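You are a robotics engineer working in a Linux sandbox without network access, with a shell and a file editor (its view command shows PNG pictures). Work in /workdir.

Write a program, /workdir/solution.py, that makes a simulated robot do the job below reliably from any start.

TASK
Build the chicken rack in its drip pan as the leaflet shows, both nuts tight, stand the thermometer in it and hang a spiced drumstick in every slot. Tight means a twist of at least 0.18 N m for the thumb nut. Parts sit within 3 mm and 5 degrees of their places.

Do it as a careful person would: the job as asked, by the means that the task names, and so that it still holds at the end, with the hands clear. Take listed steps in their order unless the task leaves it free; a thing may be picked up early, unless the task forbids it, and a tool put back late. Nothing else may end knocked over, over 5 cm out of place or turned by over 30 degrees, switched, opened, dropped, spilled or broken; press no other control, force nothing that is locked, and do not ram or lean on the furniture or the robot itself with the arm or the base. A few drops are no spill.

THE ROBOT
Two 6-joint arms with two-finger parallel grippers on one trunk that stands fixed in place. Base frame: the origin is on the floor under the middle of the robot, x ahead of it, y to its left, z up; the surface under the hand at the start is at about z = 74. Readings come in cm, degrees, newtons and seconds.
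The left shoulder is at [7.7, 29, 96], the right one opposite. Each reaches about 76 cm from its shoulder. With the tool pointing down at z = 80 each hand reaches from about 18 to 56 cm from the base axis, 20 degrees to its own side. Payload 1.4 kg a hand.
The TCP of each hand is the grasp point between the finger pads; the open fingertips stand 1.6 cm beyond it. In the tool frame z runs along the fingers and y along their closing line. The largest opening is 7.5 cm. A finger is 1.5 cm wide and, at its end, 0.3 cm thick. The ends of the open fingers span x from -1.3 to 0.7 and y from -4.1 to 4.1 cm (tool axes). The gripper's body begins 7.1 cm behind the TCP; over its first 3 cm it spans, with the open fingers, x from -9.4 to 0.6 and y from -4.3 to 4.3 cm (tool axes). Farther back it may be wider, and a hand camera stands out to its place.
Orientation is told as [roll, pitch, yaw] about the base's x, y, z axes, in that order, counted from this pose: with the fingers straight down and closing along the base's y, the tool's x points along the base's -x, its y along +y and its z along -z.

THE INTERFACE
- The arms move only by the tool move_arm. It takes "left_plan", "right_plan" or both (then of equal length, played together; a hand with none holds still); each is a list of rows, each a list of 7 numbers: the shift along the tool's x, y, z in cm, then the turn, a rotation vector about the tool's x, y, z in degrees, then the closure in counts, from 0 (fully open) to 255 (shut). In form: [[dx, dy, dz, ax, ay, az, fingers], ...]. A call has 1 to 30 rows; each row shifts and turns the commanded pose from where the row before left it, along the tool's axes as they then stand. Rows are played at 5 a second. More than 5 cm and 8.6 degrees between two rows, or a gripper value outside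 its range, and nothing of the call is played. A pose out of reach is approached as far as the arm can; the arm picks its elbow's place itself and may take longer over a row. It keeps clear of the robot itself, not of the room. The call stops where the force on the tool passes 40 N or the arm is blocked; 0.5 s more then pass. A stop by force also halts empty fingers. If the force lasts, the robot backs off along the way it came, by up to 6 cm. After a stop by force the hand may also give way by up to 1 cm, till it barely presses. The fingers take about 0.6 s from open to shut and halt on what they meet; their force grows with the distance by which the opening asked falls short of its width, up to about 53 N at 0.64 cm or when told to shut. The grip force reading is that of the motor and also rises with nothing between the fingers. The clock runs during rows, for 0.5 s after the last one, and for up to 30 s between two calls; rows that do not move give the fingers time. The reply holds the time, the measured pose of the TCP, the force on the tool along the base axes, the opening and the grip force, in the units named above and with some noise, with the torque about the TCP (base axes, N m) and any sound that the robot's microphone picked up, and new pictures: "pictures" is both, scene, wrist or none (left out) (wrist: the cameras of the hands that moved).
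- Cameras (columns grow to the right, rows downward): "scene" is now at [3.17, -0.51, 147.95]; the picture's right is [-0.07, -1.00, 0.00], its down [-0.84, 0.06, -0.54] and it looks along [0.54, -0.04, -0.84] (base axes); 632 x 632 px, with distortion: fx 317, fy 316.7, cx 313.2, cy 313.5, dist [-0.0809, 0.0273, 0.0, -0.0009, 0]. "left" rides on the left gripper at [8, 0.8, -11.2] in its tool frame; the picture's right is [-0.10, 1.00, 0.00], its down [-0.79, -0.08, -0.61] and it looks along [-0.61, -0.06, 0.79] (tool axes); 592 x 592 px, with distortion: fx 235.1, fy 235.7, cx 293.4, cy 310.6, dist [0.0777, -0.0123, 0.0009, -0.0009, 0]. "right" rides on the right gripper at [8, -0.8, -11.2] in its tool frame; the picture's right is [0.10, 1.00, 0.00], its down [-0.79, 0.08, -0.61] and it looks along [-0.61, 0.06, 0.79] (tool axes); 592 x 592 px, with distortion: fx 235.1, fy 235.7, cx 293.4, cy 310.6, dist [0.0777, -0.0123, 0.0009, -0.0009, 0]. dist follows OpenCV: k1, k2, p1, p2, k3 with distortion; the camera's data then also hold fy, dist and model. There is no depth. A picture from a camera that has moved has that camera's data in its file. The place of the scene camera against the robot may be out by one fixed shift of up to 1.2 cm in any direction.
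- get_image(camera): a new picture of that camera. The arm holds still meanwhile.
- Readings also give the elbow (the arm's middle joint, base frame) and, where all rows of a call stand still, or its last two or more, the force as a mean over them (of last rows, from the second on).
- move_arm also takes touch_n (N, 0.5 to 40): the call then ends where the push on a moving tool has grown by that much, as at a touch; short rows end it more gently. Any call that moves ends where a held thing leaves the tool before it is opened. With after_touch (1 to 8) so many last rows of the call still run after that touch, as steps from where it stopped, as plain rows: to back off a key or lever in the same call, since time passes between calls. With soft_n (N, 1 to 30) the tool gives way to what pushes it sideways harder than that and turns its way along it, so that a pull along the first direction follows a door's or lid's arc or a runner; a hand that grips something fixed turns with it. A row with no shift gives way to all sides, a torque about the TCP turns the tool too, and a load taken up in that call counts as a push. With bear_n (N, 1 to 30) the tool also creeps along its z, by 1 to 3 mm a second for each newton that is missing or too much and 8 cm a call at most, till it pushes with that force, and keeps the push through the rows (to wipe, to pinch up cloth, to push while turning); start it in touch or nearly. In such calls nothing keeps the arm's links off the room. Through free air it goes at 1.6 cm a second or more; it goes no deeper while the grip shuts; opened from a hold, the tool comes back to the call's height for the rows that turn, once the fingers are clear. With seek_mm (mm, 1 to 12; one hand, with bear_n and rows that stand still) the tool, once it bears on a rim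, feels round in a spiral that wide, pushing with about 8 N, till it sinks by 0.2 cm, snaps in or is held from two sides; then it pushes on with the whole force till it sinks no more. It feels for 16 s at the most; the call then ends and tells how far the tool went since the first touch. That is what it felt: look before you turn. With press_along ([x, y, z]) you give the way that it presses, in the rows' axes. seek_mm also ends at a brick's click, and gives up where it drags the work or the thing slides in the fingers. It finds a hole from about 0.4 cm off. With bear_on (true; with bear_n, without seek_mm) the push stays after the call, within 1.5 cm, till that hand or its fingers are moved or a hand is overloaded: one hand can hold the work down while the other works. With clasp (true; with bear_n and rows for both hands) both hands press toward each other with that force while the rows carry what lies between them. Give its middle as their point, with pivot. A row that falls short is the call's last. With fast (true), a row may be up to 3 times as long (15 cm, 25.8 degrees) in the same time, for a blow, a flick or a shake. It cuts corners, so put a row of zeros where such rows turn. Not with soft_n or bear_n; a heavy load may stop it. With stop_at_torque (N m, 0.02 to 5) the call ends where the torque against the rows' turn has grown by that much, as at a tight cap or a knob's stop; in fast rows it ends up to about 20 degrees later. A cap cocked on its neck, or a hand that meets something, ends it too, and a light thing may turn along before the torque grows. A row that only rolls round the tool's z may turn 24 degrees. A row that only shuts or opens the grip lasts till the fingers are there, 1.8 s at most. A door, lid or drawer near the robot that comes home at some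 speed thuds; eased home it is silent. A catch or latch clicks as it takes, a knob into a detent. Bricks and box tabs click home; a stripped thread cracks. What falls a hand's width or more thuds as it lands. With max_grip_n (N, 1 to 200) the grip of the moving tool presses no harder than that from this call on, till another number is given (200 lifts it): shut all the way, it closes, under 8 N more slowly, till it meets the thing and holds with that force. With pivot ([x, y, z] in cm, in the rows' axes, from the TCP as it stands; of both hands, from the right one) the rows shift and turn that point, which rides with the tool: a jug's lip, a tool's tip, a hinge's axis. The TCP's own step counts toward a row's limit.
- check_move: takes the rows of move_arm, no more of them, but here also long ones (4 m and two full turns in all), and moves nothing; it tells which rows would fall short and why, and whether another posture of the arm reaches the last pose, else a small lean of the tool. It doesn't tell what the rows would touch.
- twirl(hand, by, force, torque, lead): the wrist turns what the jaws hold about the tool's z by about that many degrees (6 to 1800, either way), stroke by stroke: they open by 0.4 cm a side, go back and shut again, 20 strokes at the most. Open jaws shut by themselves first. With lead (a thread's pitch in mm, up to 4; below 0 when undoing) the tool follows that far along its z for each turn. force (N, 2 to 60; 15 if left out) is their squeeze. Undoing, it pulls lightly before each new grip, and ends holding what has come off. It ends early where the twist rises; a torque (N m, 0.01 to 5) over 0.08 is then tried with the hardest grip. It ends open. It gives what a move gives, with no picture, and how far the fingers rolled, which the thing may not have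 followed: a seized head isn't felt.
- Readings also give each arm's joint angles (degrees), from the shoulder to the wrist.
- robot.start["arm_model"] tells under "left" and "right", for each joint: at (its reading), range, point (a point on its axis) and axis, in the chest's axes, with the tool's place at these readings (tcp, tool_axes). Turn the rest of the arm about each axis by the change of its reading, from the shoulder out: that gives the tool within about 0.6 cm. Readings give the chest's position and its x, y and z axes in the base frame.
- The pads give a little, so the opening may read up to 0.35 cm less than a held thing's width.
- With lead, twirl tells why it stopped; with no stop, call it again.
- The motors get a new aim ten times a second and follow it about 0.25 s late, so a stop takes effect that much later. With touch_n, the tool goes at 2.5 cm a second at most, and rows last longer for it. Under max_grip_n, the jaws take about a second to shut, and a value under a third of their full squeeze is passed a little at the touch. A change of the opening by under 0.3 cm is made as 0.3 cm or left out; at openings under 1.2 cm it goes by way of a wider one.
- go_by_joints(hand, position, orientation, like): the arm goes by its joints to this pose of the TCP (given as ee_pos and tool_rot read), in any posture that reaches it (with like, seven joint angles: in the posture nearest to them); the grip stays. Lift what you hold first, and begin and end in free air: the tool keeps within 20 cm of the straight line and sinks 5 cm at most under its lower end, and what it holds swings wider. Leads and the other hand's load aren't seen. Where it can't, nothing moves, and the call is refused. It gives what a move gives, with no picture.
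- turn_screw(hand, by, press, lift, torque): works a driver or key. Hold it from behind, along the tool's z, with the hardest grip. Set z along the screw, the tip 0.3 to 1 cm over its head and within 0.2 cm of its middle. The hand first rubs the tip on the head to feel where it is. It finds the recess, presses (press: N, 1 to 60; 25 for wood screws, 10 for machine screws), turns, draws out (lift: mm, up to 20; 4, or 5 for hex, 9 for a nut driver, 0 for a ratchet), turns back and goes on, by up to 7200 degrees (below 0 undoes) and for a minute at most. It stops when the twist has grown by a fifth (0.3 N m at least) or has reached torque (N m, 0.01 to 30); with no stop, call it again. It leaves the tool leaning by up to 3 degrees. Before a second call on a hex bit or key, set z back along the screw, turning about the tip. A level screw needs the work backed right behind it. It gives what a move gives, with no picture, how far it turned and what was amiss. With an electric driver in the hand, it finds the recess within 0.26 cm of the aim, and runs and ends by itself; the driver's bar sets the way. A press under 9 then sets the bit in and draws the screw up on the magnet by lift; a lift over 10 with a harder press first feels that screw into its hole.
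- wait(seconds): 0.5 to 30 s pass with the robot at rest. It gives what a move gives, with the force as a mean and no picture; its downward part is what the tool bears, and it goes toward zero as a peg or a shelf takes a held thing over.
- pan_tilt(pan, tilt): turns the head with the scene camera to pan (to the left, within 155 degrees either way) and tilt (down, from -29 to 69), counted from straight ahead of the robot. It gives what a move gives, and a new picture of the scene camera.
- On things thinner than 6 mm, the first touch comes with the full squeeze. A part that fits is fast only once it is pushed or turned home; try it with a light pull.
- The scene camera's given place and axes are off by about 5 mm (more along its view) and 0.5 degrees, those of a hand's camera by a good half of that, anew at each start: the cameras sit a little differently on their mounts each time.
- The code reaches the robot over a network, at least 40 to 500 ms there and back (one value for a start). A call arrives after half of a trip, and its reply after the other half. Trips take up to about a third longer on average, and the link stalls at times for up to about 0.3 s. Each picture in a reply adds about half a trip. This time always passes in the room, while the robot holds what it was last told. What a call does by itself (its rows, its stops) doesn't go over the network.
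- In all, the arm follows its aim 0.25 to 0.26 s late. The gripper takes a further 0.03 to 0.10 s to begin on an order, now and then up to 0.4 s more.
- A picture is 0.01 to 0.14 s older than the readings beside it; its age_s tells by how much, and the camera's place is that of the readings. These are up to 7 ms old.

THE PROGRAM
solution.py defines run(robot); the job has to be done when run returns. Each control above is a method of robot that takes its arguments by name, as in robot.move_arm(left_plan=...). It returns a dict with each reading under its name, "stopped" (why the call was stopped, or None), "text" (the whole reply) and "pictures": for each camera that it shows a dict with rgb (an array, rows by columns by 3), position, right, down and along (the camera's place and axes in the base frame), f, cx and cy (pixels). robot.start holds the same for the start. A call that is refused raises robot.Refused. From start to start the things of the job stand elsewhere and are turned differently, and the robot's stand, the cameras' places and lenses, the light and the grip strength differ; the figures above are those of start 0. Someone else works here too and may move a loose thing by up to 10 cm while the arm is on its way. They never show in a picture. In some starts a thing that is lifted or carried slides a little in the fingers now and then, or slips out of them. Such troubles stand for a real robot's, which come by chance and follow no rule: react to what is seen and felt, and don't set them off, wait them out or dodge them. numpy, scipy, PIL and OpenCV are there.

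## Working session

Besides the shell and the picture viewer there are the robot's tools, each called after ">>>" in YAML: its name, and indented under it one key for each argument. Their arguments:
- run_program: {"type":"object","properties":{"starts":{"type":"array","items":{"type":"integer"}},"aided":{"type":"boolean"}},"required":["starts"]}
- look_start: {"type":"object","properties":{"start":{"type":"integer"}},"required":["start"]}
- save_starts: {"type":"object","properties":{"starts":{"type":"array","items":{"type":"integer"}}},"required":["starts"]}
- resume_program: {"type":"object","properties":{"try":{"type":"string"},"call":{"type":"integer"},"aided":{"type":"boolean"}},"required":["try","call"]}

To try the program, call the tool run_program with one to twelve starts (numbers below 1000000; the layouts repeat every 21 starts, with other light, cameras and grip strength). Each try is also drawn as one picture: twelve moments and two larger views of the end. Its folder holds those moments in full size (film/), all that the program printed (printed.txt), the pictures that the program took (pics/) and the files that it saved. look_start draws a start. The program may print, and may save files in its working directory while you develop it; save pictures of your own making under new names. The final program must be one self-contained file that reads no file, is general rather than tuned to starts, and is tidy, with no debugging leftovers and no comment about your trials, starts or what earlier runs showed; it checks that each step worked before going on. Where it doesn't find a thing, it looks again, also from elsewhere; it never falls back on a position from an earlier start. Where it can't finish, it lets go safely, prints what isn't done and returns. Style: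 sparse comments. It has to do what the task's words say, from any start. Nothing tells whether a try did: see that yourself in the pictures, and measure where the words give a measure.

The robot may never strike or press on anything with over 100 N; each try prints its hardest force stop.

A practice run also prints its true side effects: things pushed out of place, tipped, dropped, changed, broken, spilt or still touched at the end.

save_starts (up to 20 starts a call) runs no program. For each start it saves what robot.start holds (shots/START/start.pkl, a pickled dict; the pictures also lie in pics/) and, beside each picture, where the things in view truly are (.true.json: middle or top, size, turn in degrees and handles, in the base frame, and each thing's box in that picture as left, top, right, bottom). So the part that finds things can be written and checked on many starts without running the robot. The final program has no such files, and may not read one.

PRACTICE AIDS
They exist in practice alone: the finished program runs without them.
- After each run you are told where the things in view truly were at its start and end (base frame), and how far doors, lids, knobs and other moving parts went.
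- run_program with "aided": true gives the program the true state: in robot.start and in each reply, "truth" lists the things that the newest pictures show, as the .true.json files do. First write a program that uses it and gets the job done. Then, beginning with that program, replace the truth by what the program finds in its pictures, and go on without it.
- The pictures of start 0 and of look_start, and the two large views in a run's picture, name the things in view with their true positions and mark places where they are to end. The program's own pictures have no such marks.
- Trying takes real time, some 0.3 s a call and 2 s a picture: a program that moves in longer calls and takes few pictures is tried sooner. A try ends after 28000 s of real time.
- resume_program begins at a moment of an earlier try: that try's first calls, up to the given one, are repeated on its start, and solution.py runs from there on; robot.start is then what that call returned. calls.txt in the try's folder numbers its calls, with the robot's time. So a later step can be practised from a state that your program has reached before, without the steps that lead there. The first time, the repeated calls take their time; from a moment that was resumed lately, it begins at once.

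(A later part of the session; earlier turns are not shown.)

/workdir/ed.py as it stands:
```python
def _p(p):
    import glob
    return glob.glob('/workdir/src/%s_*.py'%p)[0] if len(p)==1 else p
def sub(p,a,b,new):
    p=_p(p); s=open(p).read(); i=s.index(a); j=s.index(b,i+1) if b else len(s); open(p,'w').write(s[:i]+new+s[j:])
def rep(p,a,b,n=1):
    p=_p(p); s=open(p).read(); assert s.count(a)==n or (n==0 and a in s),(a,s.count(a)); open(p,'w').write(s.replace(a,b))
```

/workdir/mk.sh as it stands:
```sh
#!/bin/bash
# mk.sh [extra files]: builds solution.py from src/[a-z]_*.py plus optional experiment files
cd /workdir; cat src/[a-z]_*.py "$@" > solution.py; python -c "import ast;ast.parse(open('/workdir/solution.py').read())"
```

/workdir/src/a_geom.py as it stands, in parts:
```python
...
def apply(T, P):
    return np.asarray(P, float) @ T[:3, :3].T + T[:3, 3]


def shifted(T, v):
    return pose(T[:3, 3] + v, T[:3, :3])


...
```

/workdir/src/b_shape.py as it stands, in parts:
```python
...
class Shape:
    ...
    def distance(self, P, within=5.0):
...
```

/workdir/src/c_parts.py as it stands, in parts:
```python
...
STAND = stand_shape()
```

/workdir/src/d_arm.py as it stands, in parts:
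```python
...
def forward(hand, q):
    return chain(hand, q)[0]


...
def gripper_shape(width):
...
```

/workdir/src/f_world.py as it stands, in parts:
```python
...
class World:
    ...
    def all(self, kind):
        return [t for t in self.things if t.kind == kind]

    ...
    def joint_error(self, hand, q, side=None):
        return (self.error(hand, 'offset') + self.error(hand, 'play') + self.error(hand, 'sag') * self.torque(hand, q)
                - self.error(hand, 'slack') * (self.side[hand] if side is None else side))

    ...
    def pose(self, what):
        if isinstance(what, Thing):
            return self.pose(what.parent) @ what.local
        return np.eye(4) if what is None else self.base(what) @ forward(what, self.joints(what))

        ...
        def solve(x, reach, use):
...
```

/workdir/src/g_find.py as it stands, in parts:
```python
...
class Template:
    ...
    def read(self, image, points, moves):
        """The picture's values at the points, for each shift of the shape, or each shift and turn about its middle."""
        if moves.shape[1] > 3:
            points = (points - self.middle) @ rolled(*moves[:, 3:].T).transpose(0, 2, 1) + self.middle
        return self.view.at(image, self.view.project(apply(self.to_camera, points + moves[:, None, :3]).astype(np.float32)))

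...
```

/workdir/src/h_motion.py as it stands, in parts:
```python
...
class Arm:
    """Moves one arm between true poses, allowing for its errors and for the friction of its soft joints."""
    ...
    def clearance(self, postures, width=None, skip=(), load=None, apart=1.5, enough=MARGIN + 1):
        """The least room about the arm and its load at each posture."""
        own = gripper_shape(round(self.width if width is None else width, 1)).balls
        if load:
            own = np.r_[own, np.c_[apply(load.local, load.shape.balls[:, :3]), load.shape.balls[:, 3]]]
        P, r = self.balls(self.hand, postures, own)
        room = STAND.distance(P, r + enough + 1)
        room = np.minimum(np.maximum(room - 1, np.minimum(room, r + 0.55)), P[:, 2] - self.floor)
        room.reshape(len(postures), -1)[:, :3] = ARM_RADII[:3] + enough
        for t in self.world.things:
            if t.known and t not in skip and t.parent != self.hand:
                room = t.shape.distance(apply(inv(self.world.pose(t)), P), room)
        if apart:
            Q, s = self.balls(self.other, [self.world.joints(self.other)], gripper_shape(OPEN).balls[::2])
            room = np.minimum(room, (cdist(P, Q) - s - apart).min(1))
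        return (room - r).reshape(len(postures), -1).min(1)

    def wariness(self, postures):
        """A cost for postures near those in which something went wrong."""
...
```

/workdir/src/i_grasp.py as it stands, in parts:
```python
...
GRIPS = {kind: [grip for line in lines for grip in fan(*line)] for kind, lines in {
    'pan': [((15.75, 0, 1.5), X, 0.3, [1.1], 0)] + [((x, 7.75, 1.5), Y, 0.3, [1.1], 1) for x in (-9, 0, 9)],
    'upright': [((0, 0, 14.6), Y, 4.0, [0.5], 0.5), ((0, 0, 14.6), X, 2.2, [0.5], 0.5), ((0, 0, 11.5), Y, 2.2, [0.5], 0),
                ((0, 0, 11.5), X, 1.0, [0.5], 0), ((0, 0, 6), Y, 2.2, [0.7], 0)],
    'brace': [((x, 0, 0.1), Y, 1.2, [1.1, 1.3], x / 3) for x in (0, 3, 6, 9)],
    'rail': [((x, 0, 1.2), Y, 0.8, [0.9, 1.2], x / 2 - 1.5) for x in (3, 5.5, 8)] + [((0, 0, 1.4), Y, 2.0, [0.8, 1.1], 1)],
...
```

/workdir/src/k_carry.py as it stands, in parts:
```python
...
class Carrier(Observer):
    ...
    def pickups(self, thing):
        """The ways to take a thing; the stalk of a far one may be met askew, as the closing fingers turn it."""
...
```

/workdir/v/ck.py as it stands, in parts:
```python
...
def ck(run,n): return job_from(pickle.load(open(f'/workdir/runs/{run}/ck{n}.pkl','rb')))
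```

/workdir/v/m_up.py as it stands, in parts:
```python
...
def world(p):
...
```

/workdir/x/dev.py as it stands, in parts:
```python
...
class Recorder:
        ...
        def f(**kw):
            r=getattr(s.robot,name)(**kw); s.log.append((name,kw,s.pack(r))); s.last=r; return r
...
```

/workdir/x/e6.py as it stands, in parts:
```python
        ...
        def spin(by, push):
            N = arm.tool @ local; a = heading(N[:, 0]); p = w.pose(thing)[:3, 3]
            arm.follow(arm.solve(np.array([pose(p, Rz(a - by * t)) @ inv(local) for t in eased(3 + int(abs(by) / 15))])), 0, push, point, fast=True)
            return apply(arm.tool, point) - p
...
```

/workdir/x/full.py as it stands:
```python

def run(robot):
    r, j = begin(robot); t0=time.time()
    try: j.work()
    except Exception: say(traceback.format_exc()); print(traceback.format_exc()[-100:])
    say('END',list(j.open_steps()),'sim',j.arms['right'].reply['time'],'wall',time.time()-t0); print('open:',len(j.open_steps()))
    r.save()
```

```bash
cd /workdir && cat v/t52.py; grep -n "STAND" -r src | head -20; sed -n 1,117p src/d_arm.py
```

```text
exec(open('/workdir/v/lib.py').read())
def room(h,q,width):
    T,points,axes=chain(h,q); own=gripper_shape(round(width,1)).balls
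    P=np.r_[arm_balls(h,points,axes),apply(T,own[:,:3])]; r=np.r_[ARM_RADII,own[:,3]]
    d=STAND.distance(P,r+20)-r; d[:3]=99; n=len(ARM_RADII); i=d[:n].argmin(); k=n+d[n:].argmin()
    return d[i],i,P[i],d[k],own[k-n],P[k]
ok=[]
for d in sorted(glob.glob('/workdir/runs/03[0-5]_*/log.pkl')):
    L=pickle.load(open(d,'rb')); best=[9,9]
    for n,(name,kw,r) in enumerate(L):
        if name!='move_arm': continue
        h='left' if 'left_plan' in kw else 'right'; q=np.delete(np.array(r[h+'_joint angles'],float),2)
        if "robot's body" in r['text']:
            a=room(h,q,r[h+'_width']); t=r['text'][r['text'].index('can: row')+5:].split('\n')[0].replace("the arm would meet the robot's body;",'')
            print(d.split('/')[3][1:],n,h[0],q.round(),'arm %.1f #%d'%a[:2],a[2].round(),'hand %.1f'%a[3],a[4].round(),a[5].round(),t.split('(')[0][:16],'/',len(kw[h+'_plan']))
src/f_world.py:365:        out = STAND.hides(eye, P, 1.0 * (camera == 'scene'))
src/h_motion.py:77:        room = STAND.distance(P, r + enough + 1)
src/g_find.py:106:        for solids, T in bodies + [(STAND.solids, pose())]:
src/c_parts.py:175:STAND = stand_shape()

# ---------------------------------------------------------------- the arms

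UPPER, FORE, WRIST, BEND = 26.4, 25.22, 7.4, 13.77
TCP = np.array([4.4, 0, 16.65])
LIMITS = np.array([(-110, 110), (-45, 110), (24, 149), (-85, 85), (10, 170), (-115, 115)], float)
OPEN = 7.5
TIP = 1.6


def shoulder(hand):
    return np.array([6, 30 * SIDE[hand], 96.0])


def chain(hand, q):
    """The tool's pose, and a point on each joint's axis with its direction, for one posture or many."""
    s, (q1, q2, q3, q4, q5, q6) = SIDE[hand], np.moveaxis(q, -1, 0)
    A = Rz(-s * q1)
    B = A @ Ry(q2 + q3 + q4 - 180)
    R = B @ Rx(s * (q5 - 90)) @ Rz(s * q6) @ DOWN
    p1 = shoulder(hand) + 0 * A[..., 0]
    p2 = p1 + 2 * A[..., 0]
    p3 = p2 + UPPER * (A @ Ry(q2))[..., 2]
    p4 = p3 + FORE * (A @ Ry(q2 + q3 - BEND))[..., 2]
    p5 = p4 - WRIST * B[..., 2]
    T = np.zeros(R.shape[:-2] + (4, 4))
    T[..., :3, :3], T[..., :3, 3], T[..., 3, 3] = R, p5 + R @ TCP, 1
    axes = [-s * A[..., 2], A[..., 1], A[..., 1], A[..., 1], s * B[..., 0], -s * R[..., 2]]
    return T, np.stack([p1, p2, p3, p4, p5, p5], -2), np.stack(axes, -2)


def forward(hand, q):
    return chain(hand, q)[0]


def inverse(hand, T):
    """The joint angles for one pose or many; beyond reach the elbow comes out straight."""
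    s = SIDE[hand]
    x, y, z = np.moveaxis(T[..., :3, 3] - T[..., :3, :3] @ TCP - shoulder(hand), -1, 0)
    swing = np.arctan2(y, x)
    M = Rz(-np.degrees(swing)) @ T[..., :3, :3] @ DOWN
    a = np.arctan2(M[..., 0, 2], M[..., 2, 2])
    r, z = np.hypot(x, y) - 2 + WRIST * np.sin(a), z + WRIST * np.cos(a)
    elbow = np.arccos(np.clip((r * r + z * z - UPPER ** 2 - FORE ** 2) / (2 * UPPER * FORE), -1, 1))
    lean = np.arctan2(r, z) - np.arctan2(FORE * np.sin(elbow), UPPER + FORE * np.cos(elbow))
    q = [-s * swing, lean, elbow, a - lean - elbow, -s * np.arcsin(np.clip(M[..., 1, 2], -1, 1)),
         s * np.arctan2(M[..., 1, 0], M[..., 1, 1])]
    return np.degrees(np.stack(q, -1)) + [0, 0, BEND, 180 - BEND, 90, 0]


def spare(q):
    return np.minimum(q - LIMITS[:, 0], LIMITS[:, 1] - q)


def jacobian(hand, q, point):
    """Shift of a point on the tool and turn of the tool, in base axes, for a degree of each joint."""
    _, points, axes = chain(hand, q)
    return np.r_[np.radians(np.cross(axes, point - points)).T, axes.T]


def weight_torque(hand, q):
    """What the arm's own weight does to each joint, in N m."""
    T, points, axes = chain(hand, q)
    masses = [(1, 1.4, (points[1] + points[2]) / 2), (2, 0.9, (points[2] + points[3]) / 2), (3, 0.45, points[4]),
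              (4, 0.4, points[4]), (5, 0.6, apply(T, [-4.3, 0, -9]))]
    torque = np.zeros(6)
    for last, mass, at in masses:
        arm = at - points[:last + 1]
        torque[:last + 1] += 0.0981 * mass * (arm[:, 0] * axes[:last + 1, 1] - arm[:, 1] * axes[:last + 1, 0])
    return torque


def force_torque(hand, q, force, point):
    """What a force on a point of the tool does to each joint."""
    return 0.573 * force @ jacobian(hand, q, apply(forward(hand, q), point))[:3]


@functools.lru_cache(maxsize=None)
def gripper_shape(width):
    s = Shape(0.25)
    for a in (1, -1):
        def at(x, y, z):
            return np.array([x, a * (y + width / 2), z])
        s.edge(at(0.567, 0.277, TIP), at(0.615, 0.736, -1.12), a * Y, X, DARK, FACE)
        s.edge(at(0.615, 0.736, -1.12), at(0.648, 2.32, -5), a * Y, X, DARK, FACE)
        s.edge(at(-0.6, -0.03, TIP), at(-5.23, 0.22, -3.72), -a * Y, X, DARK, FACE)
        s.edge(at(0.567, -0.03, TIP), at(0.567, 0.277, TIP), Z, X, DARK, FACE)
        s.solid([at(x, y, TIP) for x in (-0.6, 0.57) for y in (0, 0.28)]
                + [at(x, y, -6) for x in (-7.4, 0.65) for y in (0.3, 2.8)])
        for x, y, z, r in [(0.35, 0.15, 1.35, 0.25), (-0.45, 0.15, 1.35, 0.25), (0.3, 0.25, 0.5, 0.3),
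                           (-1.2, 0.25, 0.5, 0.3), (0.25, 0.35, -0.5, 0.35), (-2, 0.35, -0.5, 0.4),
                           (0.1, 0.6, -1.7, 0.5), (-3, 0.6, -1.8, 0.55), (-1.4, 0.6, -1.8, 0.55),
                           (-0.2, 1, -3.2, 0.8), (-4, 1, -3.3, 0.9), (-0.6, 1.5, -5.2, 1.3), (-3, 1.5, -5.2, 1.3),
                           (-5.6, 1.5, -5.2, 1.3), (-8, 1.4, -6.8, 1.4)]:
            s.beads(at(x, y, z), at(x, y, z), 1, r - 0.35 * (z > -2))
    half = max(4.3, width / 2 + 2.8)
    s.block(-9.4, 0.65, -half, half, -7.2, -5.4)
    s.block(-9.4, 0.4, -4.5, 4.5, -8.7, -7.1)
    s.solid([p + [-4.4, 0, z] for p in 3.1 * circle(10) for z in (-8.5, -20)])
    for x in (-1, -4.4, -7.8):
        s.beads((x, -3, -7.3), (x, 3, -7.3), 3, 1.7)
    s.beads((-4.4, 0, -11), (-4.4, 0, -17), 3, 3.3)
    s.beads((0, 0, -12.1), (6, 0, -12.1), 4, 1.1)
    s.beads((8.7, 0, -12.1), (8.7, 0, -12.1), 1, 2.2)
    return s


ARM_RADII = np.array([4, 4, 4, 4.5, 6.5, 7.5, 6.5, 5.5, 4.5, 4.3, 4, 3.5])


def arm_balls(hand, points, axes):
    t = np.array([[0.2], [0.4], [0.6], [0.8], [1.0]])
    _, top, elbow, wrist, fork, _ = np.split(points, 6, -2)
    out = SIDE[hand] * axes[..., 4:5, :]
    return np.concatenate([top + t * (elbow - top), elbow + t * (wrist - elbow), fork + 5.5 * out,
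                           (wrist + fork) / 2 + 3 * out], -2)
```

```bash
cd /workdir && cat src/i_grasp.py src/k_carry.py
```

```text
# ---------------------------------------------------------------- choosing grips

BACK = 4.5
Grip = collections.namedtuple('Grip', 'pose width cost')
Reach = collections.namedtuple('Reach', 'cost spin away opening')


def fan(point, closing, width, depths, cost, step=8):
    """Grips on one point from all sides; a depth says how far beyond the TCP that point lies."""
    first = -X if closing[2] else -Z
    for a in range(0, 360, step):
        z = turn(a * closing) @ first
        for y in (closing, -closing) if point[0] or point[1] else (closing,):
            for k, depth in enumerate(depths):
                yield Grip(pose(np.array(point) - depth * z, np.c_[np.cross(y, z), y, z]), width, cost + 0.4 * k)


GRIPS = {kind: [grip for line in lines for grip in fan(*line)] for kind, lines in {
    'pan': [((15.75, 0, 1.5), X, 0.3, [1.1], 0)] + [((x, 7.75, 1.5), Y, 0.3, [1.1], 1) for x in (-9, 0, 9)],
    'upright': [((0, 0, 14.6), Y, 4.0, [0.5], 0.5), ((0, 0, 14.6), X, 2.2, [0.5], 0.5), ((0, 0, 11.5), Y, 2.2, [0.5], 0),
                ((0, 0, 11.5), X, 1.0, [0.5], 0), ((0, 0, 6), Y, 2.2, [0.7], 0)],
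    'brace': [((x, 0, 0.1), Y, 1.2, [1.1, 1.3], x / 3) for x in (0, 3, 6, 9)],
    'rail': [((x, 0, 1.2), Y, 0.8, [0.9, 1.2], x / 2 - 1.5) for x in (3, 5.5, 8)] + [((0, 0, 1.4), Y, 2.0, [0.8, 1.1], 1)],
    'nut': [((0, 0, 1.2), Y, 2.85, [0.8, 1.1], 0, 4)],
    'thermometer': [((0, 0, 3.55), Y, 3.6, [0.8], 0), ((1.1, 0, 3.55), Z, 1.2, [1.1], 2)]
    + [((0, 0, z), Y, 0.34, [1.0], 2 - z / 3) for z in (1.5, -1, -3)],
    'drumstick': [((0, 0, KNOB), Y, 2.25, [0.8], 0), ((0, 0, SHANK), Y, 1.25, [0.9], 2)],
    'block': [((0, 0, 4), closing, 5.0, [0.7], 0) for closing in (X, Y, -X, -Y)],
}.items()}


def spins(kind, T):
    """The turns that make no difference to a thing."""
    if kind == 'block':
        return [pose()]
    if kind in ROUND:
        level = heading(T[2, :2])
        return [pose(R=Rz(level + a)) for a in range(0, 360, 12)]
    return [pose(R=Rz(a) @ Rx(b)) for a in (0, 180) for b in ((0, 90, 180, 270) if kind == 'brace' else (0,))]


def strain(q):
    """A cost for postures near the joints' ends, where nothing is left for corrections."""
    tight = np.maximum(1 - spare(q) / [10, 10, 20, 10, 25, 15], 0)
    return 3 * (tight ** 2).sum(-1) + ramp(q[..., 2], STRETCHED + 4, STRETCHED - 6)


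def reaches(arm, thing, way, slack, grips):
    """For each of the grips with which the arm can lead the thing along a way and let go, how best to do it."""
    if not grips:
        return {}
    T, carried = way[-1], np.array(way[:-1]) @ inv(way[-1])
    names, grips, turns = list(grips), list(grips.values()), np.array(spins(thing.kind, T))
    which = np.array(list(itertools.product(range(len(grips)), range(len(turns)))))
    tools = T @ turns[which[:, 1]] @ np.array([g.pose for g in grips])[which[:, 0]]
    keep = np.flatnonzero(tools[:, 2, 2] < 0.2)
    keep = np.repeat(keep[spare(arm.solve(tools[keep])).min(1) > 0], 3)
    which, tools = which[keep], tools[keep]
    back, across = -tools[:, :3, 2], tools[:, :3, 1]
    share = np.resize([0.5, 0, 1], len(keep))[:, None]
    away = unit((1 - share) * back + share * unit(Z - across[:, 2:] * across + 0.1 * back))
    stations = np.repeat(tools[:, None], 3 + len(carried), 1)
    stations[:, :3, :3, 3] += away[:, None] * [[0], [BACK / 2], [BACK]]
    stations[:, 3:] = carried @ stations[:, 3:]
    Q = arm.solve(stations)
    widths, best = np.array([g.width for g in grips])[which[:, 0]], {}
    for width in np.unique(widths):
        rows = np.flatnonzero((widths == width) & (spare(Q).min((1, 2)) > 0))
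        balls, room = gripper_shape(round(width + slack, 1)).balls, np.full(len(rows), 2.5)
        for k in range(Q.shape[1]):
            if len(rows):
                free = arm.clearance(Q[rows, k], width + slack, [thing], apart=0, enough=2.5) - 0.6 * (k == 2)
                if k < 3:
                    M = inv(T) @ stations[rows, k]
                    P = balls[:, :3] @ M[:, :3, :3].transpose(0, 2, 1) + M[:, None, :3, 3]
                    own = thing.shape.distance(P.reshape(-1, 3), np.tile(balls[:, 3] + 1, len(rows)))
                    own = (own.reshape(len(rows), -1) - balls[:, 3]).min(1)
                    free = np.minimum(free, np.maximum(own, 5 * own - 2.2))
                room = np.minimum(room, free)
                rows, room = rows[room > 0.5], room[room > 0.5]
        costs = strain(Q[rows]).max(1, initial=0) + 0.8 / room + 4 * across[rows, 2] ** 2 + 0.5 * (1 - back[rows, 2])
        for row, cost in zip(rows, costs + arm.wariness(Q[rows, 0])):
            i, k = which[row]
            if names[i] not in best or cost < best[names[i]].cost - 0.02:
                best[names[i]] = Reach(cost, turns[k], away[row], width + slack)
    return best


def sweep(arm, nut, centre, grip, elbow=0):
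    """The widest range of headings, high to low, through which the arm can turn a nut with that grip."""
    headings = np.arange(0, 360, 4)
    Q = arm.solve(np.array([pose(centre, R) for R in Rz(headings)]) @ grip)
    free, clear = (spare(Q) > [3, 3, 7, 3, 12, 5]).all(1) & (Q[:, 2] > elbow), np.ones(len(Q), bool)
    if free.any():
        clear[free] = arm.clearance(Q[free], 4.2, [nut], apart=0, enough=1) > 0.45
    free &= clear & np.roll(clear, 1) & np.roll(clear, -1)
    steps, i = max((np.roll(free, -i).argmin() - 1, i) for i in range(len(free)))
    return headings[i] + 4 * steps, headings[i]


def room_for(world, thing, T):
    """The least room between a thing in that pose and what else stands on the ground."""
    P, r = apply(T, thing.shape.balls[:, :3]), thing.shape.balls[:, 3]
    below = ('table', 'board') if (P[:, 2] - r).min() > TABLE + 0.6 else ('table',)
    others = [t for t in world.things if t.known and thing not in (t, t.parent) and t.kind not in below]
    return min((t.shape.distance(apply(inv(world.pose(t)), P), r + 5) - r).min() for t in others)


def resting_places(world, thing, rests):
    """Free places on the table, or for food on a board, in random order."""
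    rng, balls = world.rng, thing.shape.balls
    for k in range(9000):
        T = pose((rng.uniform(23, 58), rng.uniform(-55, 50), TABLE), Rz(rng.uniform(0, 360))) @ rests[k % len(rests)]
        P = apply(T, balls[:, :3])
        feet = (P[P[:, 2] - balls[:, 3] < TABLE + 0.4, None] + 1.3 * circle(6)).reshape(-1, 3)
        height = BOARD if thing.kind == 'drumstick' and k < 7000 else 0
        if on_table(world, np.r_[P, feet], 3).all() and (ground(world, feet) == TABLE + height).all():
            if room_for(world, thing, shifted(T, height * Z)) > 2.2:
                yield shifted(T, height * Z)


# ---------------------------------------------------------------- taking and putting down

LIFT = 3.5
STALK = {'drumstick': SHANK, 'thermometer': -3}
SQUEEZE = {'drumstick': 18, 'thermometer': 30, 'nut': 30, 'pan': 40}
Hop = collections.namedtuple('Hop', 'cost thing arm grip take give way')


def cheapest(hops):
    return min(hops, key=lambda hop: hop.cost, default=None)


def from_above(T):
    return [shifted(T, LIFT * Z), T]


class Carrier(Observer):
    hop = home = None

    def options(self, thing, way, slack, keys=None):
        grips = GRIPS[thing.kind]
        return {(arm, i): reach for arm in self.arms.values() for i, reach in reaches(
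            arm, thing, way, slack, {i: g for i, g in enumerate(grips) if keys is None or (arm, i) in keys}).items()}

    def pickups(self, thing):
        """The ways to take a thing; the stalk of a far one may be met askew, as the closing fingers turn it."""
        T = self.world.pose(thing)
        found = (self.options(thing, from_above(T), 1.6) or self.options(thing, from_above(T), 0.9)
                 or self.options(thing, from_above(shifted(T, 0.8 * (thing.parent is self.pan) * Z)), 1.2))
        if thing.kind in STALK and len(found) < 8:
            point = STALK[thing.kind] * Z
            keys = {(arm, i) for arm in self.arms.values() for i, grip in enumerate(GRIPS[thing.kind])
                    if norm(apply(grip.pose, PAD) - point) < 0.5}
            for skew in (15, -15, 30, -30, 45, -45):
                turned = pose(apply(T, point), Rz(skew) @ T[:3, :3]) @ pose(-point)
                for key, reach in self.options(thing, from_above(turned), 1.6 + abs(skew) / 15, keys).items():
                    reach = reach._replace(cost=reach.cost + abs(skew) / 25, spin=inv(T) @ turned @ reach.spin)
                    found[key] = min(reach, found.get(key, reach), key=lambda r: r.cost)
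        return found

    @staticmethod
    def hops(thing, starts, ends, way):
        grips = GRIPS[thing.kind]
        return [Hop(take.cost + ends[arm, i].cost + grips[i].cost, thing, arm, grips[i], take, ends[arm, i], way)
                for (arm, i), take in starts.items() if (arm, i) in ends]

    def detour(self, thing, starts, ends):
        """A hop to a free place; if possible, one from which the next hop reaches the end."""
        T = self.world.pose(thing)
        rests = KINDS[thing.kind][2]
        rests = [rests[0], max(rests, key=lambda rest: rest[2, :3] @ T[2, :3])]
        found, good = [], 0
        for place in itertools.islice(resting_places(self.world, thing, rests), 150 * bool(starts)):
            way = from_above(place)
            onward = cheapest(self.hops(thing, self.options(thing, way, 1.6, ends), ends, way))
            hop = (onward or not found) and cheapest(self.hops(thing, starts, self.options(thing, way, 1.0, starts), way))
            if hop:
                cost = max(hop.cost, onward.cost) + 0.5 * onward.cost if onward else 99
                found.append(hop._replace(cost=cost + 1 + norm(gap(T, place)[:3]) / 40))
                good += bool(onward)
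            if good == 8:
                break
        return found

    def make_way(self, thing):
        """Hops that set the block aside for a while, if it is the block that keeps the hand from a thing."""
        block = self.world.one('block')
        if thing is block or not block.known:
            return []
        block.known = False
        hindered = bool(self.pickups(thing))
        block.known = True
        if not hindered:
            return []
        if self.home is None:
            self.home = self.world.pose(block)
        starts, T = self.pickups(block), self.world.pose(thing)
        return [hop._replace(cost=hop.cost - min(norm(gap(T, hop.way[-1])[:3]), 32) / 3)
                for hop in self.detour(block, starts, starts)]

    def put_back(self):
        self.bring('block', lambda: from_above(self.home))
        self.set_down()
        if norm(gap(self.home, self.world.pose(self.world.one('block'))) / np.repeat([2, 15], 3)) > 1:
            raise Trouble('the block is not back in its place')
        self.home = None

    def plan(self, things, way):
        """The best first hop toward the end of the way, for any one of the things."""
        ends = self.options(things[0], way, 1.0)
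        if not ends:
            raise Trouble('the place of the %s is out of reach' % things[0].kind)
        starts = {t: self.pickups(t) for t in things}
        hops = [hop for t in things for hop in self.hops(t, starts[t], ends, way)]
        for t in sorted(things, key=lambda t: -len(starts[t])):
            if not hops or cheapest(hops).cost > 9:
                hops += self.detour(t, starts[t], ends)
        hops = hops or self.make_way(things[0])
        if not hops:
            things[0].lost = True
            raise Trouble('there is no grip on the %s' % things[0].kind)
        return cheapest(hops)

    def replan(self, way, swing=np.eye(4), raised=0.0):
        """The hop along that way with the grip as it is now, if there is one."""
        hop, clear = self.hop, [shifted(T, raised * Z) for T in way]
        grips = {0: hop.grip._replace(pose=inv(swing @ hop.thing.local))}
        give = (reaches(hop.arm, hop.thing, clear, 1.0, grips) or reaches(hop.arm, hop.thing, clear, 2.2, grips)).get(0)
        if give:
            self.world.respin(hop.thing, inv(give.spin))
            self.hop = hop._replace(give=give, way=way)
        return give

    def slid(self, before):
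        return norm(gap(before, self.hop.thing.local) / np.repeat([1, 12], 3)) > 0.6

    def aim(self, T):
        return T @ inv(self.hop.thing.local)

    def miss(self, T, tip=(0, 0, 0)):
        return gap(T, self.world.pose(self.hop.thing), tip)

    def take(self, hop):
        world, arm, thing = self.world, hop.arm, hop.thing

        def target(back):
            return shifted(world.pose(thing) @ hop.take.spin @ hop.grip.pose, back * hop.take.away)

        self.park(self.arms[arm.other])
        arm.jaws(hop.take.opening)
        arm.travel(arm.solve(target(BACK)))
        self.confirm([arm.hand], thing)
        arm.glide(target(2.2))
        self.confirm([arm.hand], thing)
        arm.settle(target(2.2), PAD, (0.25, 0.25, 0.4, 2, 2, 2))
        arm.glide(target(0))
        self.confirm([arm.hand], thing)
        arm.settle(target(0), PAD, (0.12, 0.12, 0.12, 1, 1, 1))
        if norm(gap(target(0), arm.tool, PAD)[:3]) > 0.7:
            raise Trouble('the hand does not get to the %s' % thing.kind)
        arm.jaws(0, SQUEEZE.get(thing.kind, 200))
        if not -0.55 < arm.width - hop.grip.width < 0.3 + (thing.kind == 'drumstick'):
            thing.lost = True
            arm.jaws(hop.take.opening)
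            raise Trouble('the fingers missed the %s' % thing.kind)
        skew = min(angle(hop.take.spin[:3, 2], Z), 50) / 8 * (thing.kind in STALK)
        world.hand_over(thing, arm.hand)
        world.respin(thing, hop.take.spin @ inv(hop.give.spin))
        world.loosen(thing, np.array([0.04, 0.15, 0.04, 1, 0.5, 1]) * (1 + skew), arm.tool[:3, :3], apply(arm.tool, PAD))
        middle = apply(hop.give.spin @ hop.grip.pose, PAD)
        world.assume(thing, lambda T: apply(T, middle)[1:2], [0.04])
        arm.expect(MASS[thing.kind])
        self.hop = hop

    def let_go(self, parent=None):
        hop, arm = self.hop, self.hop.arm
        arm.press(0 * Z)
        self.world.hand_over(hop.thing, parent)
        self.hop = None
        arm.jaws(max(hop.give.opening, arm.width + 0.9))
        arm.shift(BACK * hop.give.away)
        return hop.thing

    def set_down(self, swing=np.eye(4)):
        world, arm, thing, (above, place) = self.world, self.hop.arm, self.hop.thing, self.hop.way
        arm.travel(arm.solve(self.aim(above) @ inv(swing)))
        planned = swing @ thing.local
        self.look([arm.hand], thing)
        if self.slid(planned) and not self.replan(self.hop.way):
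            thing.local = planned
        arm.glide(self.aim(shifted(place, 0.4 * Z)))
        arm.dip(self.miss(place)[2] + 0.15, thing.local[:3, 3])
        self.let_go()
        world.put(thing, shifted(place, gap(place, thing.local)[:3] * [1, 1, 0]), lying(0.3, 3))
        self.confirm([arm.hand], thing)

    def draw_near(self):
        """Slides a thing that is only held askew to where it can be taken well."""
        world, arm, thing = self.world, self.hop.arm, self.hop.thing
        T = world.pose(thing)
        ways = [-8 * Rz(a) @ X for a in sorted(range(-40, 41, 10), key=abs)]
        way = max(ways, key=lambda way: min(1.5, room_for(world, thing, shifted(T, way))))
        with contextlib.suppress(Dropped):
            arm.glide(shifted(arm.tool, way + 0.2 * Z), push=0 * Z)
        self.let_go()
        self.seek(thing)

    def discard(self):
        """Sets down what is in the hand at any free place; if need be, it swings level between the fingers as it lands."""
        thing = self.hop.thing
        here, rests = self.world.pose(thing), KINDS[thing.kind][2]
        places = [T for some in (rests[:1], rests) for T in sorted(
            itertools.islice(resting_places(self.world, thing, some), 100), key=lambda T: norm(gap(here, T)[:3]))]
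        for lean, raised, T in itertools.product((0, 20, -20, 40, -40, 60, -60), (0, 0.7), places):
            swing = pose(PAD, Ry(lean)) @ pose(-PAD)
            if self.replan([shifted(T, (LIFT + thing.shape.extent * abs(swing[0, 2])) * Z), T], swing, raised):
                return self.set_down(swing)
        raise Trouble('there is no place for the %s' % thing.kind)

    def candidates(self, kind, goal):
        """The loose things for a place: one that is in it already, else those on its side of the pan, else all."""
        world = self.world
        loose = [t for t in world.all(kind) if not t.done]
        if not any(t.known for t in loose):
            self.seek(loose[0])
        loose, across = [t for t in loose if t.known], inv(world.pose(self.pan))[1]
        return ([t for t in loose if norm(gap(world.pose(t), goal)[:3]) < 3]
                or [t for t in loose if (across @ goal)[3] * np.sign(across @ world.pose(t))[3] > 2] or loose)

    def bring(self, kind, way):
        """Brings a loose thing of that kind to the start of a way, changing the grip on the table where needed."""
        for _ in range(6):
            if self.hop and not (self.hop.thing.kind == kind and self.replan(way())):
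                self.discard()
            if not self.hop:
                stations = way()
                hop = self.plan(self.candidates(kind, stations[-1]), stations)
                self.take(hop)
                if kind == 'drumstick' and angle(hop.take.spin[:3, 2], Z) > 20:
                    self.draw_near()
                    continue
                hop.arm.shift((LIFT if norm(self.miss(stations[-1])[:3]) > 3 else 1.8) * Z)
                taken = hop.thing.local
                self.confirm([hop.arm.hand], hop.thing)
                if self.slid(taken) and not self.replan(hop.way):
                    continue
                if hop.way is not stations:
                    self.set_down()
                    continue
            arm = self.hop.arm
            if norm(self.miss(way()[-2]) / np.repeat([1, 8], 3)) > 2.8:
                arm.travel(arm.solve(self.aim(way()[0])))
            return arm
        raise Trouble('no grip on the %s leads to its place' % kind)

    def withdraw(self, arm):
        """Takes the hand out of a tight spot."""
        if arm.load:
            way = self.hop.way
            distances = [norm(self.miss(T)[:3]) for T in way]
            if min(distances) < 3:
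                for T in way[:max(1, np.argmin(distances))][::-1]:
                    arm.glide(self.aim(T), push=0 * Z)
        elif arm.clearance([arm.q])[0] < 1.5:
            if arm.closure == 255:
                arm.jaws(arm.width + 1.2)
            goals = np.array([shifted(arm.tool, 3 * unit(share * Z - (1 - share) * arm.tool[:3, 2])) for share in (0, 0.5, 1)])
            Q = arm.solve(goals)
            arm.glide(goals[np.argmax(arm.clearance(Q) + np.minimum(spare(Q).min(1), 0))], push=0 * Z)

    def recover(self, dropped, afresh):
        """After trouble: frees the hands, and finds what has fallen or been moved."""
        world = self.world
        if self.hop:
            arm, thing, width = self.hop.arm, self.hop.thing, self.hop.grip.width
            with contextlib.suppress(Dropped):
                arm.play([], 2)
            empty = arm.width < min(width - 0.6, 0.25) or width < 0.6 and (dropped or thing.lost)
            if empty or arm.closure < 255 or thing is self.pan:
                placed = thing is not self.pan and norm(gap(world.pose(self.pan), world.pose(thing))[:2] / (16, 8)) < 1
                world.hand_over(thing, self.pan if placed else None)
                thing.lost, self.hop = True, None
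        for arm in self.arms.values():
            arm.mishaps.append(arm.q)
            with contextlib.suppress(Trouble):
                self.withdraw(arm)
        if self.hop and self.hop.thing.lost:
            thing, thing.lost = self.hop.thing, False
            afresh |= world.follow([self.picture(self.hop.arm.hand)], [thing], [0.5, 1, 1.5, 2] * 6).get(thing, 1) < SEEN + 0.1
        for thing in world.things:
            if thing.lost:
                self.seek(thing)
        if self.hop and afresh:
            self.discard()
```

```bash
cd /workdir && v/py v/t52.py | cut -c1-170 | tail -40; sed -n 160,176p src/c_parts.py; grep -n "def joint_error" -A14 src/f_world.py; cat v/ck.py
```

```text
33_start25 402 r [-49.  45. 117.  54.  90.   0.] arm 5.8 #7 [ 25. -52. 102.] hand -0.3 [  9.   0. -12.   2.] [ 17. -42.  91.] row 4  / 9
33_start25 943 r [ 69.  46.  79.  30.  70. -12.] arm 3.9 #4 [ 13. -11. 115.] hand 1.0 [-1.  3. -7.  2.] [18. 16. 90.] row 2  / 7
35_start67 347 r [-26.  39. 124.  51. 104. -17.] arm 8.8 #7 [ 30. -42. 103.] hand -0.3 [  9.   0. -12.   2.] [ 17. -41.  93.] row 6  / 9
35_start67 737 l [ 73.  56.  67.  13.  79. -14.] arm 3.4 #4 [ 13.   7. 111.] hand 1.2 [-8. -3. -7.  1.] [ 18. -30.  93.] row 25  / 26
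35_start67 899 l [ 42.   9. 139.  39.  83. -52.] arm 7.1 #11 [ 26.  12. 100.] hand 1.2 [-6. -3. -5.  1.] [18. 14. 86.] row 3  / 7
35_start67 902 l [ 42.  10. 139.  39.  83. -52.] arm 7.1 #11 [ 26.  12. 100.] hand 1.1 [-6. -3. -5.  1.] [18. 14. 86.] row 4  / 6
35_start67 904 l [ 42.  10. 139.  38.  83. -52.] arm 7.2 #11 [ 26.  12. 100.] hand 1.2 [-6. -3. -5.  1.] [18. 14. 86.] row 3  / 6
35_start67 906 l [ 42.  10. 139.  38.  83. -52.] arm 6.9 #11 [ 26.  12. 100.] hand 1.0 [-6. -3. -5.  1.] [18. 13. 86.] row 3  / 6
35_start67 908 l [ 42.  10. 139.  38.  83. -51.] arm 6.9 #11 [ 26.  12. 100.] hand 1.0 [-6. -3. -5.  1.] [18. 13. 86.] row 3  / 6
35_start67 910 l [ 42.  10. 140.  38.  83. -51.] arm 6.9 #11 [ 26.  12. 100.] hand 1.0 [-6. -3. -5.  1.] [18. 13. 86.] row 1  / 4
35_start67 912 l [ 42.  10. 140.  38.  83. -51.] arm 6.8 #11 [ 26.  12. 100.] hand 0.9 [-6. -3. -5.  1.] [18. 13. 86.] row 1  / 8
35_start67 923 r [ 70.  53.  65.  45.  72. -14.] arm 4.5 #4 [ 14.  -8. 112.] hand 1.1 [-1.  3. -7.  2.] [18. 17. 90.] row 3  / 7
35_start67 930 r [68. 39. 95. 11. 68. -9.] arm 3.4 #4 [ 13. -13. 116.] hand 0.7 [-1.  3. -7.  2.] [18. 15. 89.] row 4  / 7
35_start67 933 r [68. 40. 95. 11. 68. -9.] arm 3.6 #4 [ 13. -13. 116.] hand 1.1 [-1.  3. -7.  2.] [18. 15. 89.] row 4  / 6
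35_start67 935 r [68. 39. 95. 11. 68. -9.] arm 3.5 #4 [ 13. -13. 116.] hand 0.9 [-1.  3. -7.  2.] [18. 15. 89.] row 1  / 6
35_start67 937 r [68. 40. 95. 10. 68. -9.] arm 3.6 #4 [ 13. -13. 116.] hand 1.2 [-1.  3. -7.  2.] [18. 15. 89.] row 4  / 6
35_start67 939 r [68. 39. 95. 10. 68. -9.] arm 3.5 #4 [ 13. -13. 116.] hand 1.0 [-1.  3. -7.  2.] [18. 15. 89.] row 1  / 6
35_start67 941 r [68. 40. 95. 11. 68. -9.] arm 3.7 #4 [ 13. -13. 116.] hand 1.2 [-1.  3. -7.  2.] [18. 15. 89.] row 4  / 6
35_start67 943 r [68. 40. 95. 11. 68. -9.] arm 3.6 #4 [ 13. -12. 116.] hand 1.0 [-1.  3. -7.  2.] [18. 15. 88.] row 2  / 8
35_start67 953 l [ 42.   9. 140.  38.  83. -52.] arm 7.0 #11 [ 26.  12. 100.] hand 1.1 [-6. -3. -5.  1.] [18. 14. 86.] row 3  / 7
35_start67 956 l [ 42.  10. 140.  37.  83. -52.] arm 7.1 #11 [ 26.  12. 100.] hand 1.2 [-6. -3. -5.  1.] [18. 14. 86.] row 4  / 6
35_start67 958 l [ 43.  10. 140.  37.  83. -52.] arm 6.8 #11 [ 26.  12. 100.] hand 1.0 [-6. -3. -5.  1.] [18. 13. 86.] row 3  / 6
35_start67 960 l [ 42.  10. 140.  37.  83. -52.] arm 7.0 #11 [ 26.  12. 100.] hand 1.2 [-6. -3. -5.  1.] [18. 14. 86.] row 4  / 6
35_start67 962 l [ 42.  10. 140.  37.  83. -52.] arm 7.0 #11 [ 26.  12. 100.] hand 1.2 [-6. -3. -5.  1.] [18. 14. 86.] row 2  / 4
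35_start67 965 l [ 42.  13. 140.  35.  83. -52.] arm 7.1 #11 [26. 12. 99.] hand 1.2 [-6. -3. -5.  1.] [18. 13. 85.] row 1  / 7
35_start67 974 r [ 66.  31. 107.  -1.  66.  -7.] arm 3.4 #5 [ 14. -12. 116.] hand 0.9 [-1.  3. -7.  2.] [18. 13. 91.] row 11  / 12
35_start67 980 r [ 71.  64.  43.  64.  74. -15.] arm 5.1 #4 [ 15.  -6. 108.] hand 1.1 [-1.  3. -7.  2.] [18. 18. 90.] row 3  / 7
35_start67 984 r [ 69.  44.  81.  30.  70. -12.] arm 3.9 #4 [ 13. -11. 115.] hand 1.2 [-1.  3. -7.  2.] [18. 16. 91.] row 11  / 11
35_start67 987 r [ 69.  44.  81.  29.  70. -12.] arm 3.9 #4 [ 13. -11. 115.] hand 1.1 [-1.  3. -7.  2.] [18. 16. 90.] row 3  / 7
    s.block(-35, 35, -52, 52, -3, 0)
    s.block(9, 60, -80, 80, 38, 45)
    return s


def stand_shape():
    s = Shape()
    s.block(-15, 15.3, -40.3, 40.3, 70, 91)
    s.block(-4, 3, -4, 4, 90, 135)
    return s


SHAPES = {'pan': pan_shape(), 'upright': upright_shape(), 'brace': brace_shape(), 'rail': rail_shape(),
          'nut': nut_shape(), 'thermometer': thermometer_shape(), 'drumstick': drumstick_shape(),
          'board': board_shape(), 'block': block_shape(), 'leaflet': leaflet_shape(), 'table': table_shape()}
STAND = stand_shape()

174:    def joint_error(self, hand, q, side=None):
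175-        return (self.error(hand, 'offset') + self.error(hand, 'play') + self.error(hand, 'sag') * self.torque(hand, q)
176-                - self.error(hand, 'slack') * (self.side[hand] if side is None else side))
177-
178-    def base(self, hand):
179-        return pose(shoulder(hand)) @ twist(self.error(hand, 'base')) @ pose(-shoulder(hand))
180-
181-    def joints(self, hand):
182-        return self.q[hand] + self.joint_error(hand, self.q[hand])
183-
184-    def frame(self, what):
185-        """The pose of a thing, a hand or the room, and how it hangs on the state."""
186-        if isinstance(what, Thing):
187-            return self.attached(self.frame(what.parent), what.local, what.slot)
188-        J = np.zeros((6, self.size))
exec(open('/workdir/v/t30.py').read().split("if __"+"name__")[0])
def ck(run,n): return job_from(pickle.load(open(f'/workdir/runs/{run}/ck{n}.pkl','rb')))
```

```bash
cd /workdir && python - <<'E'
exec(open('ed.py').read())
rep('h','''        own = gripper_shape(round(self.width if width is None else width, 1)).balls
        if load:''','''        own = gripper_shape(round(self.width if width is None else width, 1)).balls
        allowed = self.allowed(postures, own, enough)
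        if load:''')
rep('h','''        return (room - r).reshape(len(postures), -1).min(1)

    def wariness''','''        return np.minimum((room - r).reshape(len(postures), -1).min(1), allowed)

    def allowed(self, postures, own, enough):
        """The room before the robot halts a hand that, by the joints as read, comes near its body."""
        T = forward(self.hand, postures - self.world.joint_error(self.hand, self.q))
        P = own[:, :3] @ T[:, :3, :3].transpose(0, 2, 1) + T[:, None, :3, 3]
        r = np.tile(own[:, 3] + np.where(own[:, 0] < 1, 1.1, -0.4), len(T))
        return (STAND.distance(P.reshape(-1, 3), r + enough) - r).reshape(len(T), -1).min(1)

    def wariness''')
E
./mk.sh x/dev.py x/full.py; grep -n "STEP\|TROUBLE" runs/035_start67/dbg.txt | cut -c1-120 | head -50; ls runs/035_start67/ | head -50; grep -n "def distance" -A22 src/b_shape.py
```

```text
19:  22 STEP the far upright 60.0 40.6
37:  57 STEP the near upright 123.0 106.5
53:  92 STEP the brace 189.6 170.1
74: 147 STEP the rail 287.1 296.0
97: 190 STEP the near nut 352.4 367.1
197: 334 STEP the far nut 663.9 472.5
346: 559 STEP the thermometer 1125.2 759.9
367: 601 STEP drumstick 1 1211.2 1186.1
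380: 631 STEP drumstick 2 1275.5 1222.9
393: 658 STEP drumstick 3 1328.7 1222.9
408: 682 STEP drumstick 4 1377.3 1222.9
431: 730 STEP drumstick 5 1471.0 1222.9
434: 737 TROUBLE the left arm fell short ['hang_drumstick2582', 'bring2127', 'take2040', 'travel1536', 'follow1527', 'pl
435: 737 STEP drumstick 5 1481.7 1504.5
457: 791 STEP drumstick 6 1604.2 1591.4
470: 820 STEP drumstick 7 1615.2 1663.1
483: 846 STEP drumstick 8 1615.2 1714.2
495: 870 STEP drumstick 9 1615.2 1762.1
507: 894 STEP drumstick 10 1615.2 1809.6
519: 912 TROUBLE the left arm fell short ['hang_drumstick2582', 'bring2127', 'take2045', 'glide1547', 'follow1527', 'pla
520: 914 STEP drumstick 10 1615.2 1836.7
524: 923 TROUBLE the right arm fell short ['hang_drumstick2582', 'bring2127', 'take2042', 'glide1547', 'follow1527', 'pl
525: 923 STEP drumstick 10 1862.9 1847.4
537: 943 TROUBLE the right arm fell short ['hang_drumstick2582', 'bring2127', 'take2045', 'glide1547', 'follow1527', 'pl
538: 943 STEP drumstick 10 1890.3 1847.4
549: 965 TROUBLE the left arm fell short ['hang_drumstick2582', 'bring2127', 'take2045', 'glide1547', 'follow1527', 'pla
550: 967 STEP drumstick 10 1905.8 1934.9
553: 974 TROUBLE the right arm fell short ['hang_drumstick2582', 'bring2127', 'take2040', 'travel1536', 'follow1527', 'p
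554: 974 STEP drumstick 10 1959.5 1945.3
558: 980 TROUBLE the right arm fell short ['hang_drumstick2582', 'bring2127', 'take2042', 'glide1547', 'follow1527', 'pl
559: 980 STEP drumstick 10 1971.6 1945.3
564: 987 TROUBLE the right arm fell short ['hang_drumstick2582', 'bring2127', 'take2042', 'glide1547', 'follow1527', 'pl
calls.txt
ck147.pkl
ck190.pkl
ck22.pkl
ck334.pkl
ck559.pkl
ck57.pkl
ck601.pkl
ck631.pkl
ck658.pkl
ck682.pkl
ck730.pkl
ck737.pkl
ck791.pkl
ck820.pkl
ck846.pkl
ck870.pkl
ck894.pkl
ck914.pkl
ck92.pkl
ck923.pkl
ck943.pkl
ck967.pkl
ck974.pkl
ck980.pkl
dbg.txt
film
film.png
log.pkl
pics
printed.txt
solution.py
126:    def distance(self, P, within=5.0):
127-        best = np.zeros(len(P)) + within
128-        close = np.flatnonzero(np.maximum(self.low - P, P - self.high).max(1) < best)
129-        for planes, middle, radius, _ in self.solids if len(close) else ():
130-            near = close[np.linalg.norm(P[close] - middle, axis=1) < radius + best[close]]
131-            if len(near):
132-                best[near] = np.minimum(best[near], (P[near] @ planes[:, :3].T + planes[:, 3]).max(1))
133-        return best
134-
135-
136-def circle(n):
137-    t = (np.arange(n) + 0.5) * 2 * math.pi / n
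138-    return np.c_[np.cos(t), np.sin(t), np.zeros(n)]
139-
140-
141-def rectangle(x0, x1, y0, y1):
142-    x0, x1, y0, y1 = *sorted((x0, x1)), *sorted((y0, y1))
143-    return [(x0, y0), (x1, y0), (x1, y1), (x0, y1)]
144-
145-
146-def arc(x, y, r, a0, a1, n=3):
147-    return [(x + r * math.cos(a), y + r * math.sin(a)) for a in np.radians(np.linspace(a0, a1, n + 1))]
148-
```

```bash
cd /workdir && cat > v/t53.py <<'E'
exec(open('/workdir/v/ck.py').read())
import time
for run,n in [a.split(':') for a in sys.argv[1:]]:
    j,w=ck(run,int(n))
    for t in w.things:
        if t.known and t.kind in GRIPS and t.kind not in('pan','block') and not t.done and w.pose(t)[0,3]<30:
            t0=time.time(); f=j.pickups(t)
            print(run,t.kind,w.pose(t)[:3,3].round(1),w.pose(t)[:3,2].round(1),len(f),[(a.hand[0],i,round(r.cost,1)) for (a,i),r in sorted(f.items(),key=lambda x:x[1].cost)[:3]],round(time.time()-t0,1))
E
v/py v/t53.py 035_start67:22
```

```text
035_start67 upright [ 22.8 -44.9  74. ] [-0.  0.  1.] 16 [('r', 45, np.float64(0.4)), ('r', 0, np.float64(0.4)), ('r', 46, np.float64(0.4))] 0.1
035_start67 nut [ 17.3 -40.9  74. ] [0. 0. 1.] 0 [] 1.0
035_start67 drumstick [27.5 14.3 76.7] [ 0.   1.  -0.1] 34 [('r', 76, np.float64(0.7)), ('l', 58, np.float64(0.7)), ('r', 75, np.float64(0.7))] 0.3
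035_start67 drumstick [ 22.6 -26.   76.7] [-0.1 -1.  -0.1] 13 [('l', 73, np.float64(1.3)), ('r', 59, np.float64(2.5)), ('r', 58, np.float64(2.5))] 0.4
035_start67 drumstick [ 29.6 -26.3  76.7] [-0.  -1.  -0.1] 24 [('r', 58, np.float64(1.1)), ('r', 57, np.float64(1.2)), ('r', 78, np.float64(1.2))] 0.4
035_start67 drumstick [20.6 14.5 76.7] [ 0.   1.  -0.1] 18 [('l', 57, np.float64(1.9)), ('l', 58, np.float64(2.0)), ('r', 76, np.float64(2.0))] 0.3
```

```bash
cd /workdir && v/lg 035_start67 334 375 170 | head -30; cat > v/t54.py <<'E'
exec(open('/workdir/v/ck.py').read())
for run,n in [('035_start67',334),('035_start67',190)]:
    j,w=ck(run,n)
    t=min(w.all('nut'),key=lambda t:w.pose(t)[0,3]); print(w.pose(t)[:3,3].round(1))
    keep=Arm.allowed
    Arm.allowed=lambda s,p,o,e: np.full(len(p),9.)
    f=j.pickups(t); Arm.allowed=keep
    for (a,i),r in sorted(f.items(),key=lambda x:x[1].cost)[:8]:
        T=w.pose(t)@r.spin@GRIPS['nut'][i].pose
        out=[]
        for back in (0,2.2,4.5):
            q=a.solve(shifted(T,back*r.away)); own=gripper_shape(round(r.opening,1)).balls
            F=forward(a.hand,q-w.joint_error(a.hand,a.q)); d=STAND.distance(apply(F,own[:,:3]),own[:,3]+9)-own[:,3]
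            dt=STAND.distance(apply(shifted(T,back*r.away),own[:,:3]),own[:,3]+9)-own[:,3]
            m=own[:,0]<1
            out.append('told hand %.1f %s cam %.1f | true %.1f %.1f'%(d[m].min(),own[m][d[m].argmin(),:3].round(),d[~m].min(),dt[m].min(),dt[~m].min()))
        print(a.hand,i,round(r.cost,1),q.round(),*out,sep='  ')
E
v/py v/t54.py
```

```text
 334 see r 0.11 | pa 0.88 0.00/0.0 | nu 0.93 0.05/0.0
 334 STEP the far nut 663.9 472.5
 334 DETOUR nut 10s right w 2.85 4.5 at [18. -41. 76.] q [-26. 46. 124. 50. 104. -17.] to [28. -47. 76.] q [-14. 47. 116. 42. 123. -51.] cost 1.4 1.3 5.6
 339 see r 0.11 | nu 0.84 0.01/0.0
 341 see r 0.09 | nu 0.91 0.01/0.0
 343 see r 0.09 | nu 0.72 0.01/0.0
 345 settle [-0.11 0.04 0.14] [-0.11 0.06 0.14] [-0.12 0.06 0.13]
 346 jaws (0, 30) 2.77 27.7
 347 TEXT ["right hand out of reach, approached as far as the arm can: row 6 (row 6: the arm would meet the robot's body; short by 0.4 cm and 0.0 degrees)"]
 348 see r 0.03 | nu 0.77 0.03/0.5
 351 see r 0.13 | nu 0.48 0.01/0.1
 357 see r 0.04 | nu 0.28 0.00/0.0
 358 see r 0.20 | nu 0.50 0.38/0.0
 358 PLAN nut 2s right w 2.85 4.5 at [28. -48. 76.] q [-38. 22. 134. 29. 110. 100.] to [49. -4. 92.] q [32. 43. 60. 58. 88. -3.] cost 1.1 0.9 2.4
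 363 see r 0.18 | nu 0.98 0.42/0.1
 365 see r 0.13 | nu 1.00 0.05/0.0
 367 see r 0.10 | nu 0.96 0.04/0.0
 369 jaws (0, 30) 2.74 28.3
 371 see r 0.15 | nu 1.00 0.06/0.0
[ 17.3 -40.8  74. ]
right  21  1.4  [-25.  39. 120.  60. 103. -16.]  told hand 1.1 [0. 2. 1.] cam -0.3 | true 1.8 1.6  told hand 1.9 [0. 2. 1.] cam 0.5 | true 2.6 2.4  told hand 2.8 [0. 2. 1.] cam 1.4 | true 3.2 3.3
right  19  1.6  [-25.  38. 121.  57. 102. -17.]  told hand 1.2 [0. 2. 1.] cam -1.3 | true 1.8 0.5  told hand 2.5 [0. 2. 1.] cam -0.0 | true 3.0 1.8  told hand 3.5 [ 0. -2.  1.] cam 1.4 | true 4.1 3.2
[ 17.2 -40.8  74. ]
right  21  1.6  [-53.  45. 110.  66.  89.   3.]  told hand 2.4 [ 0. -2.  1.] cam -0.3 | true 1.6 0.8  told hand 3.5 [ 0. -2.  1.] cam 0.8 | true 2.7 1.6  told hand 4.6 [0. 2. 1.] cam 2.0 | true 3.9 2.4
```

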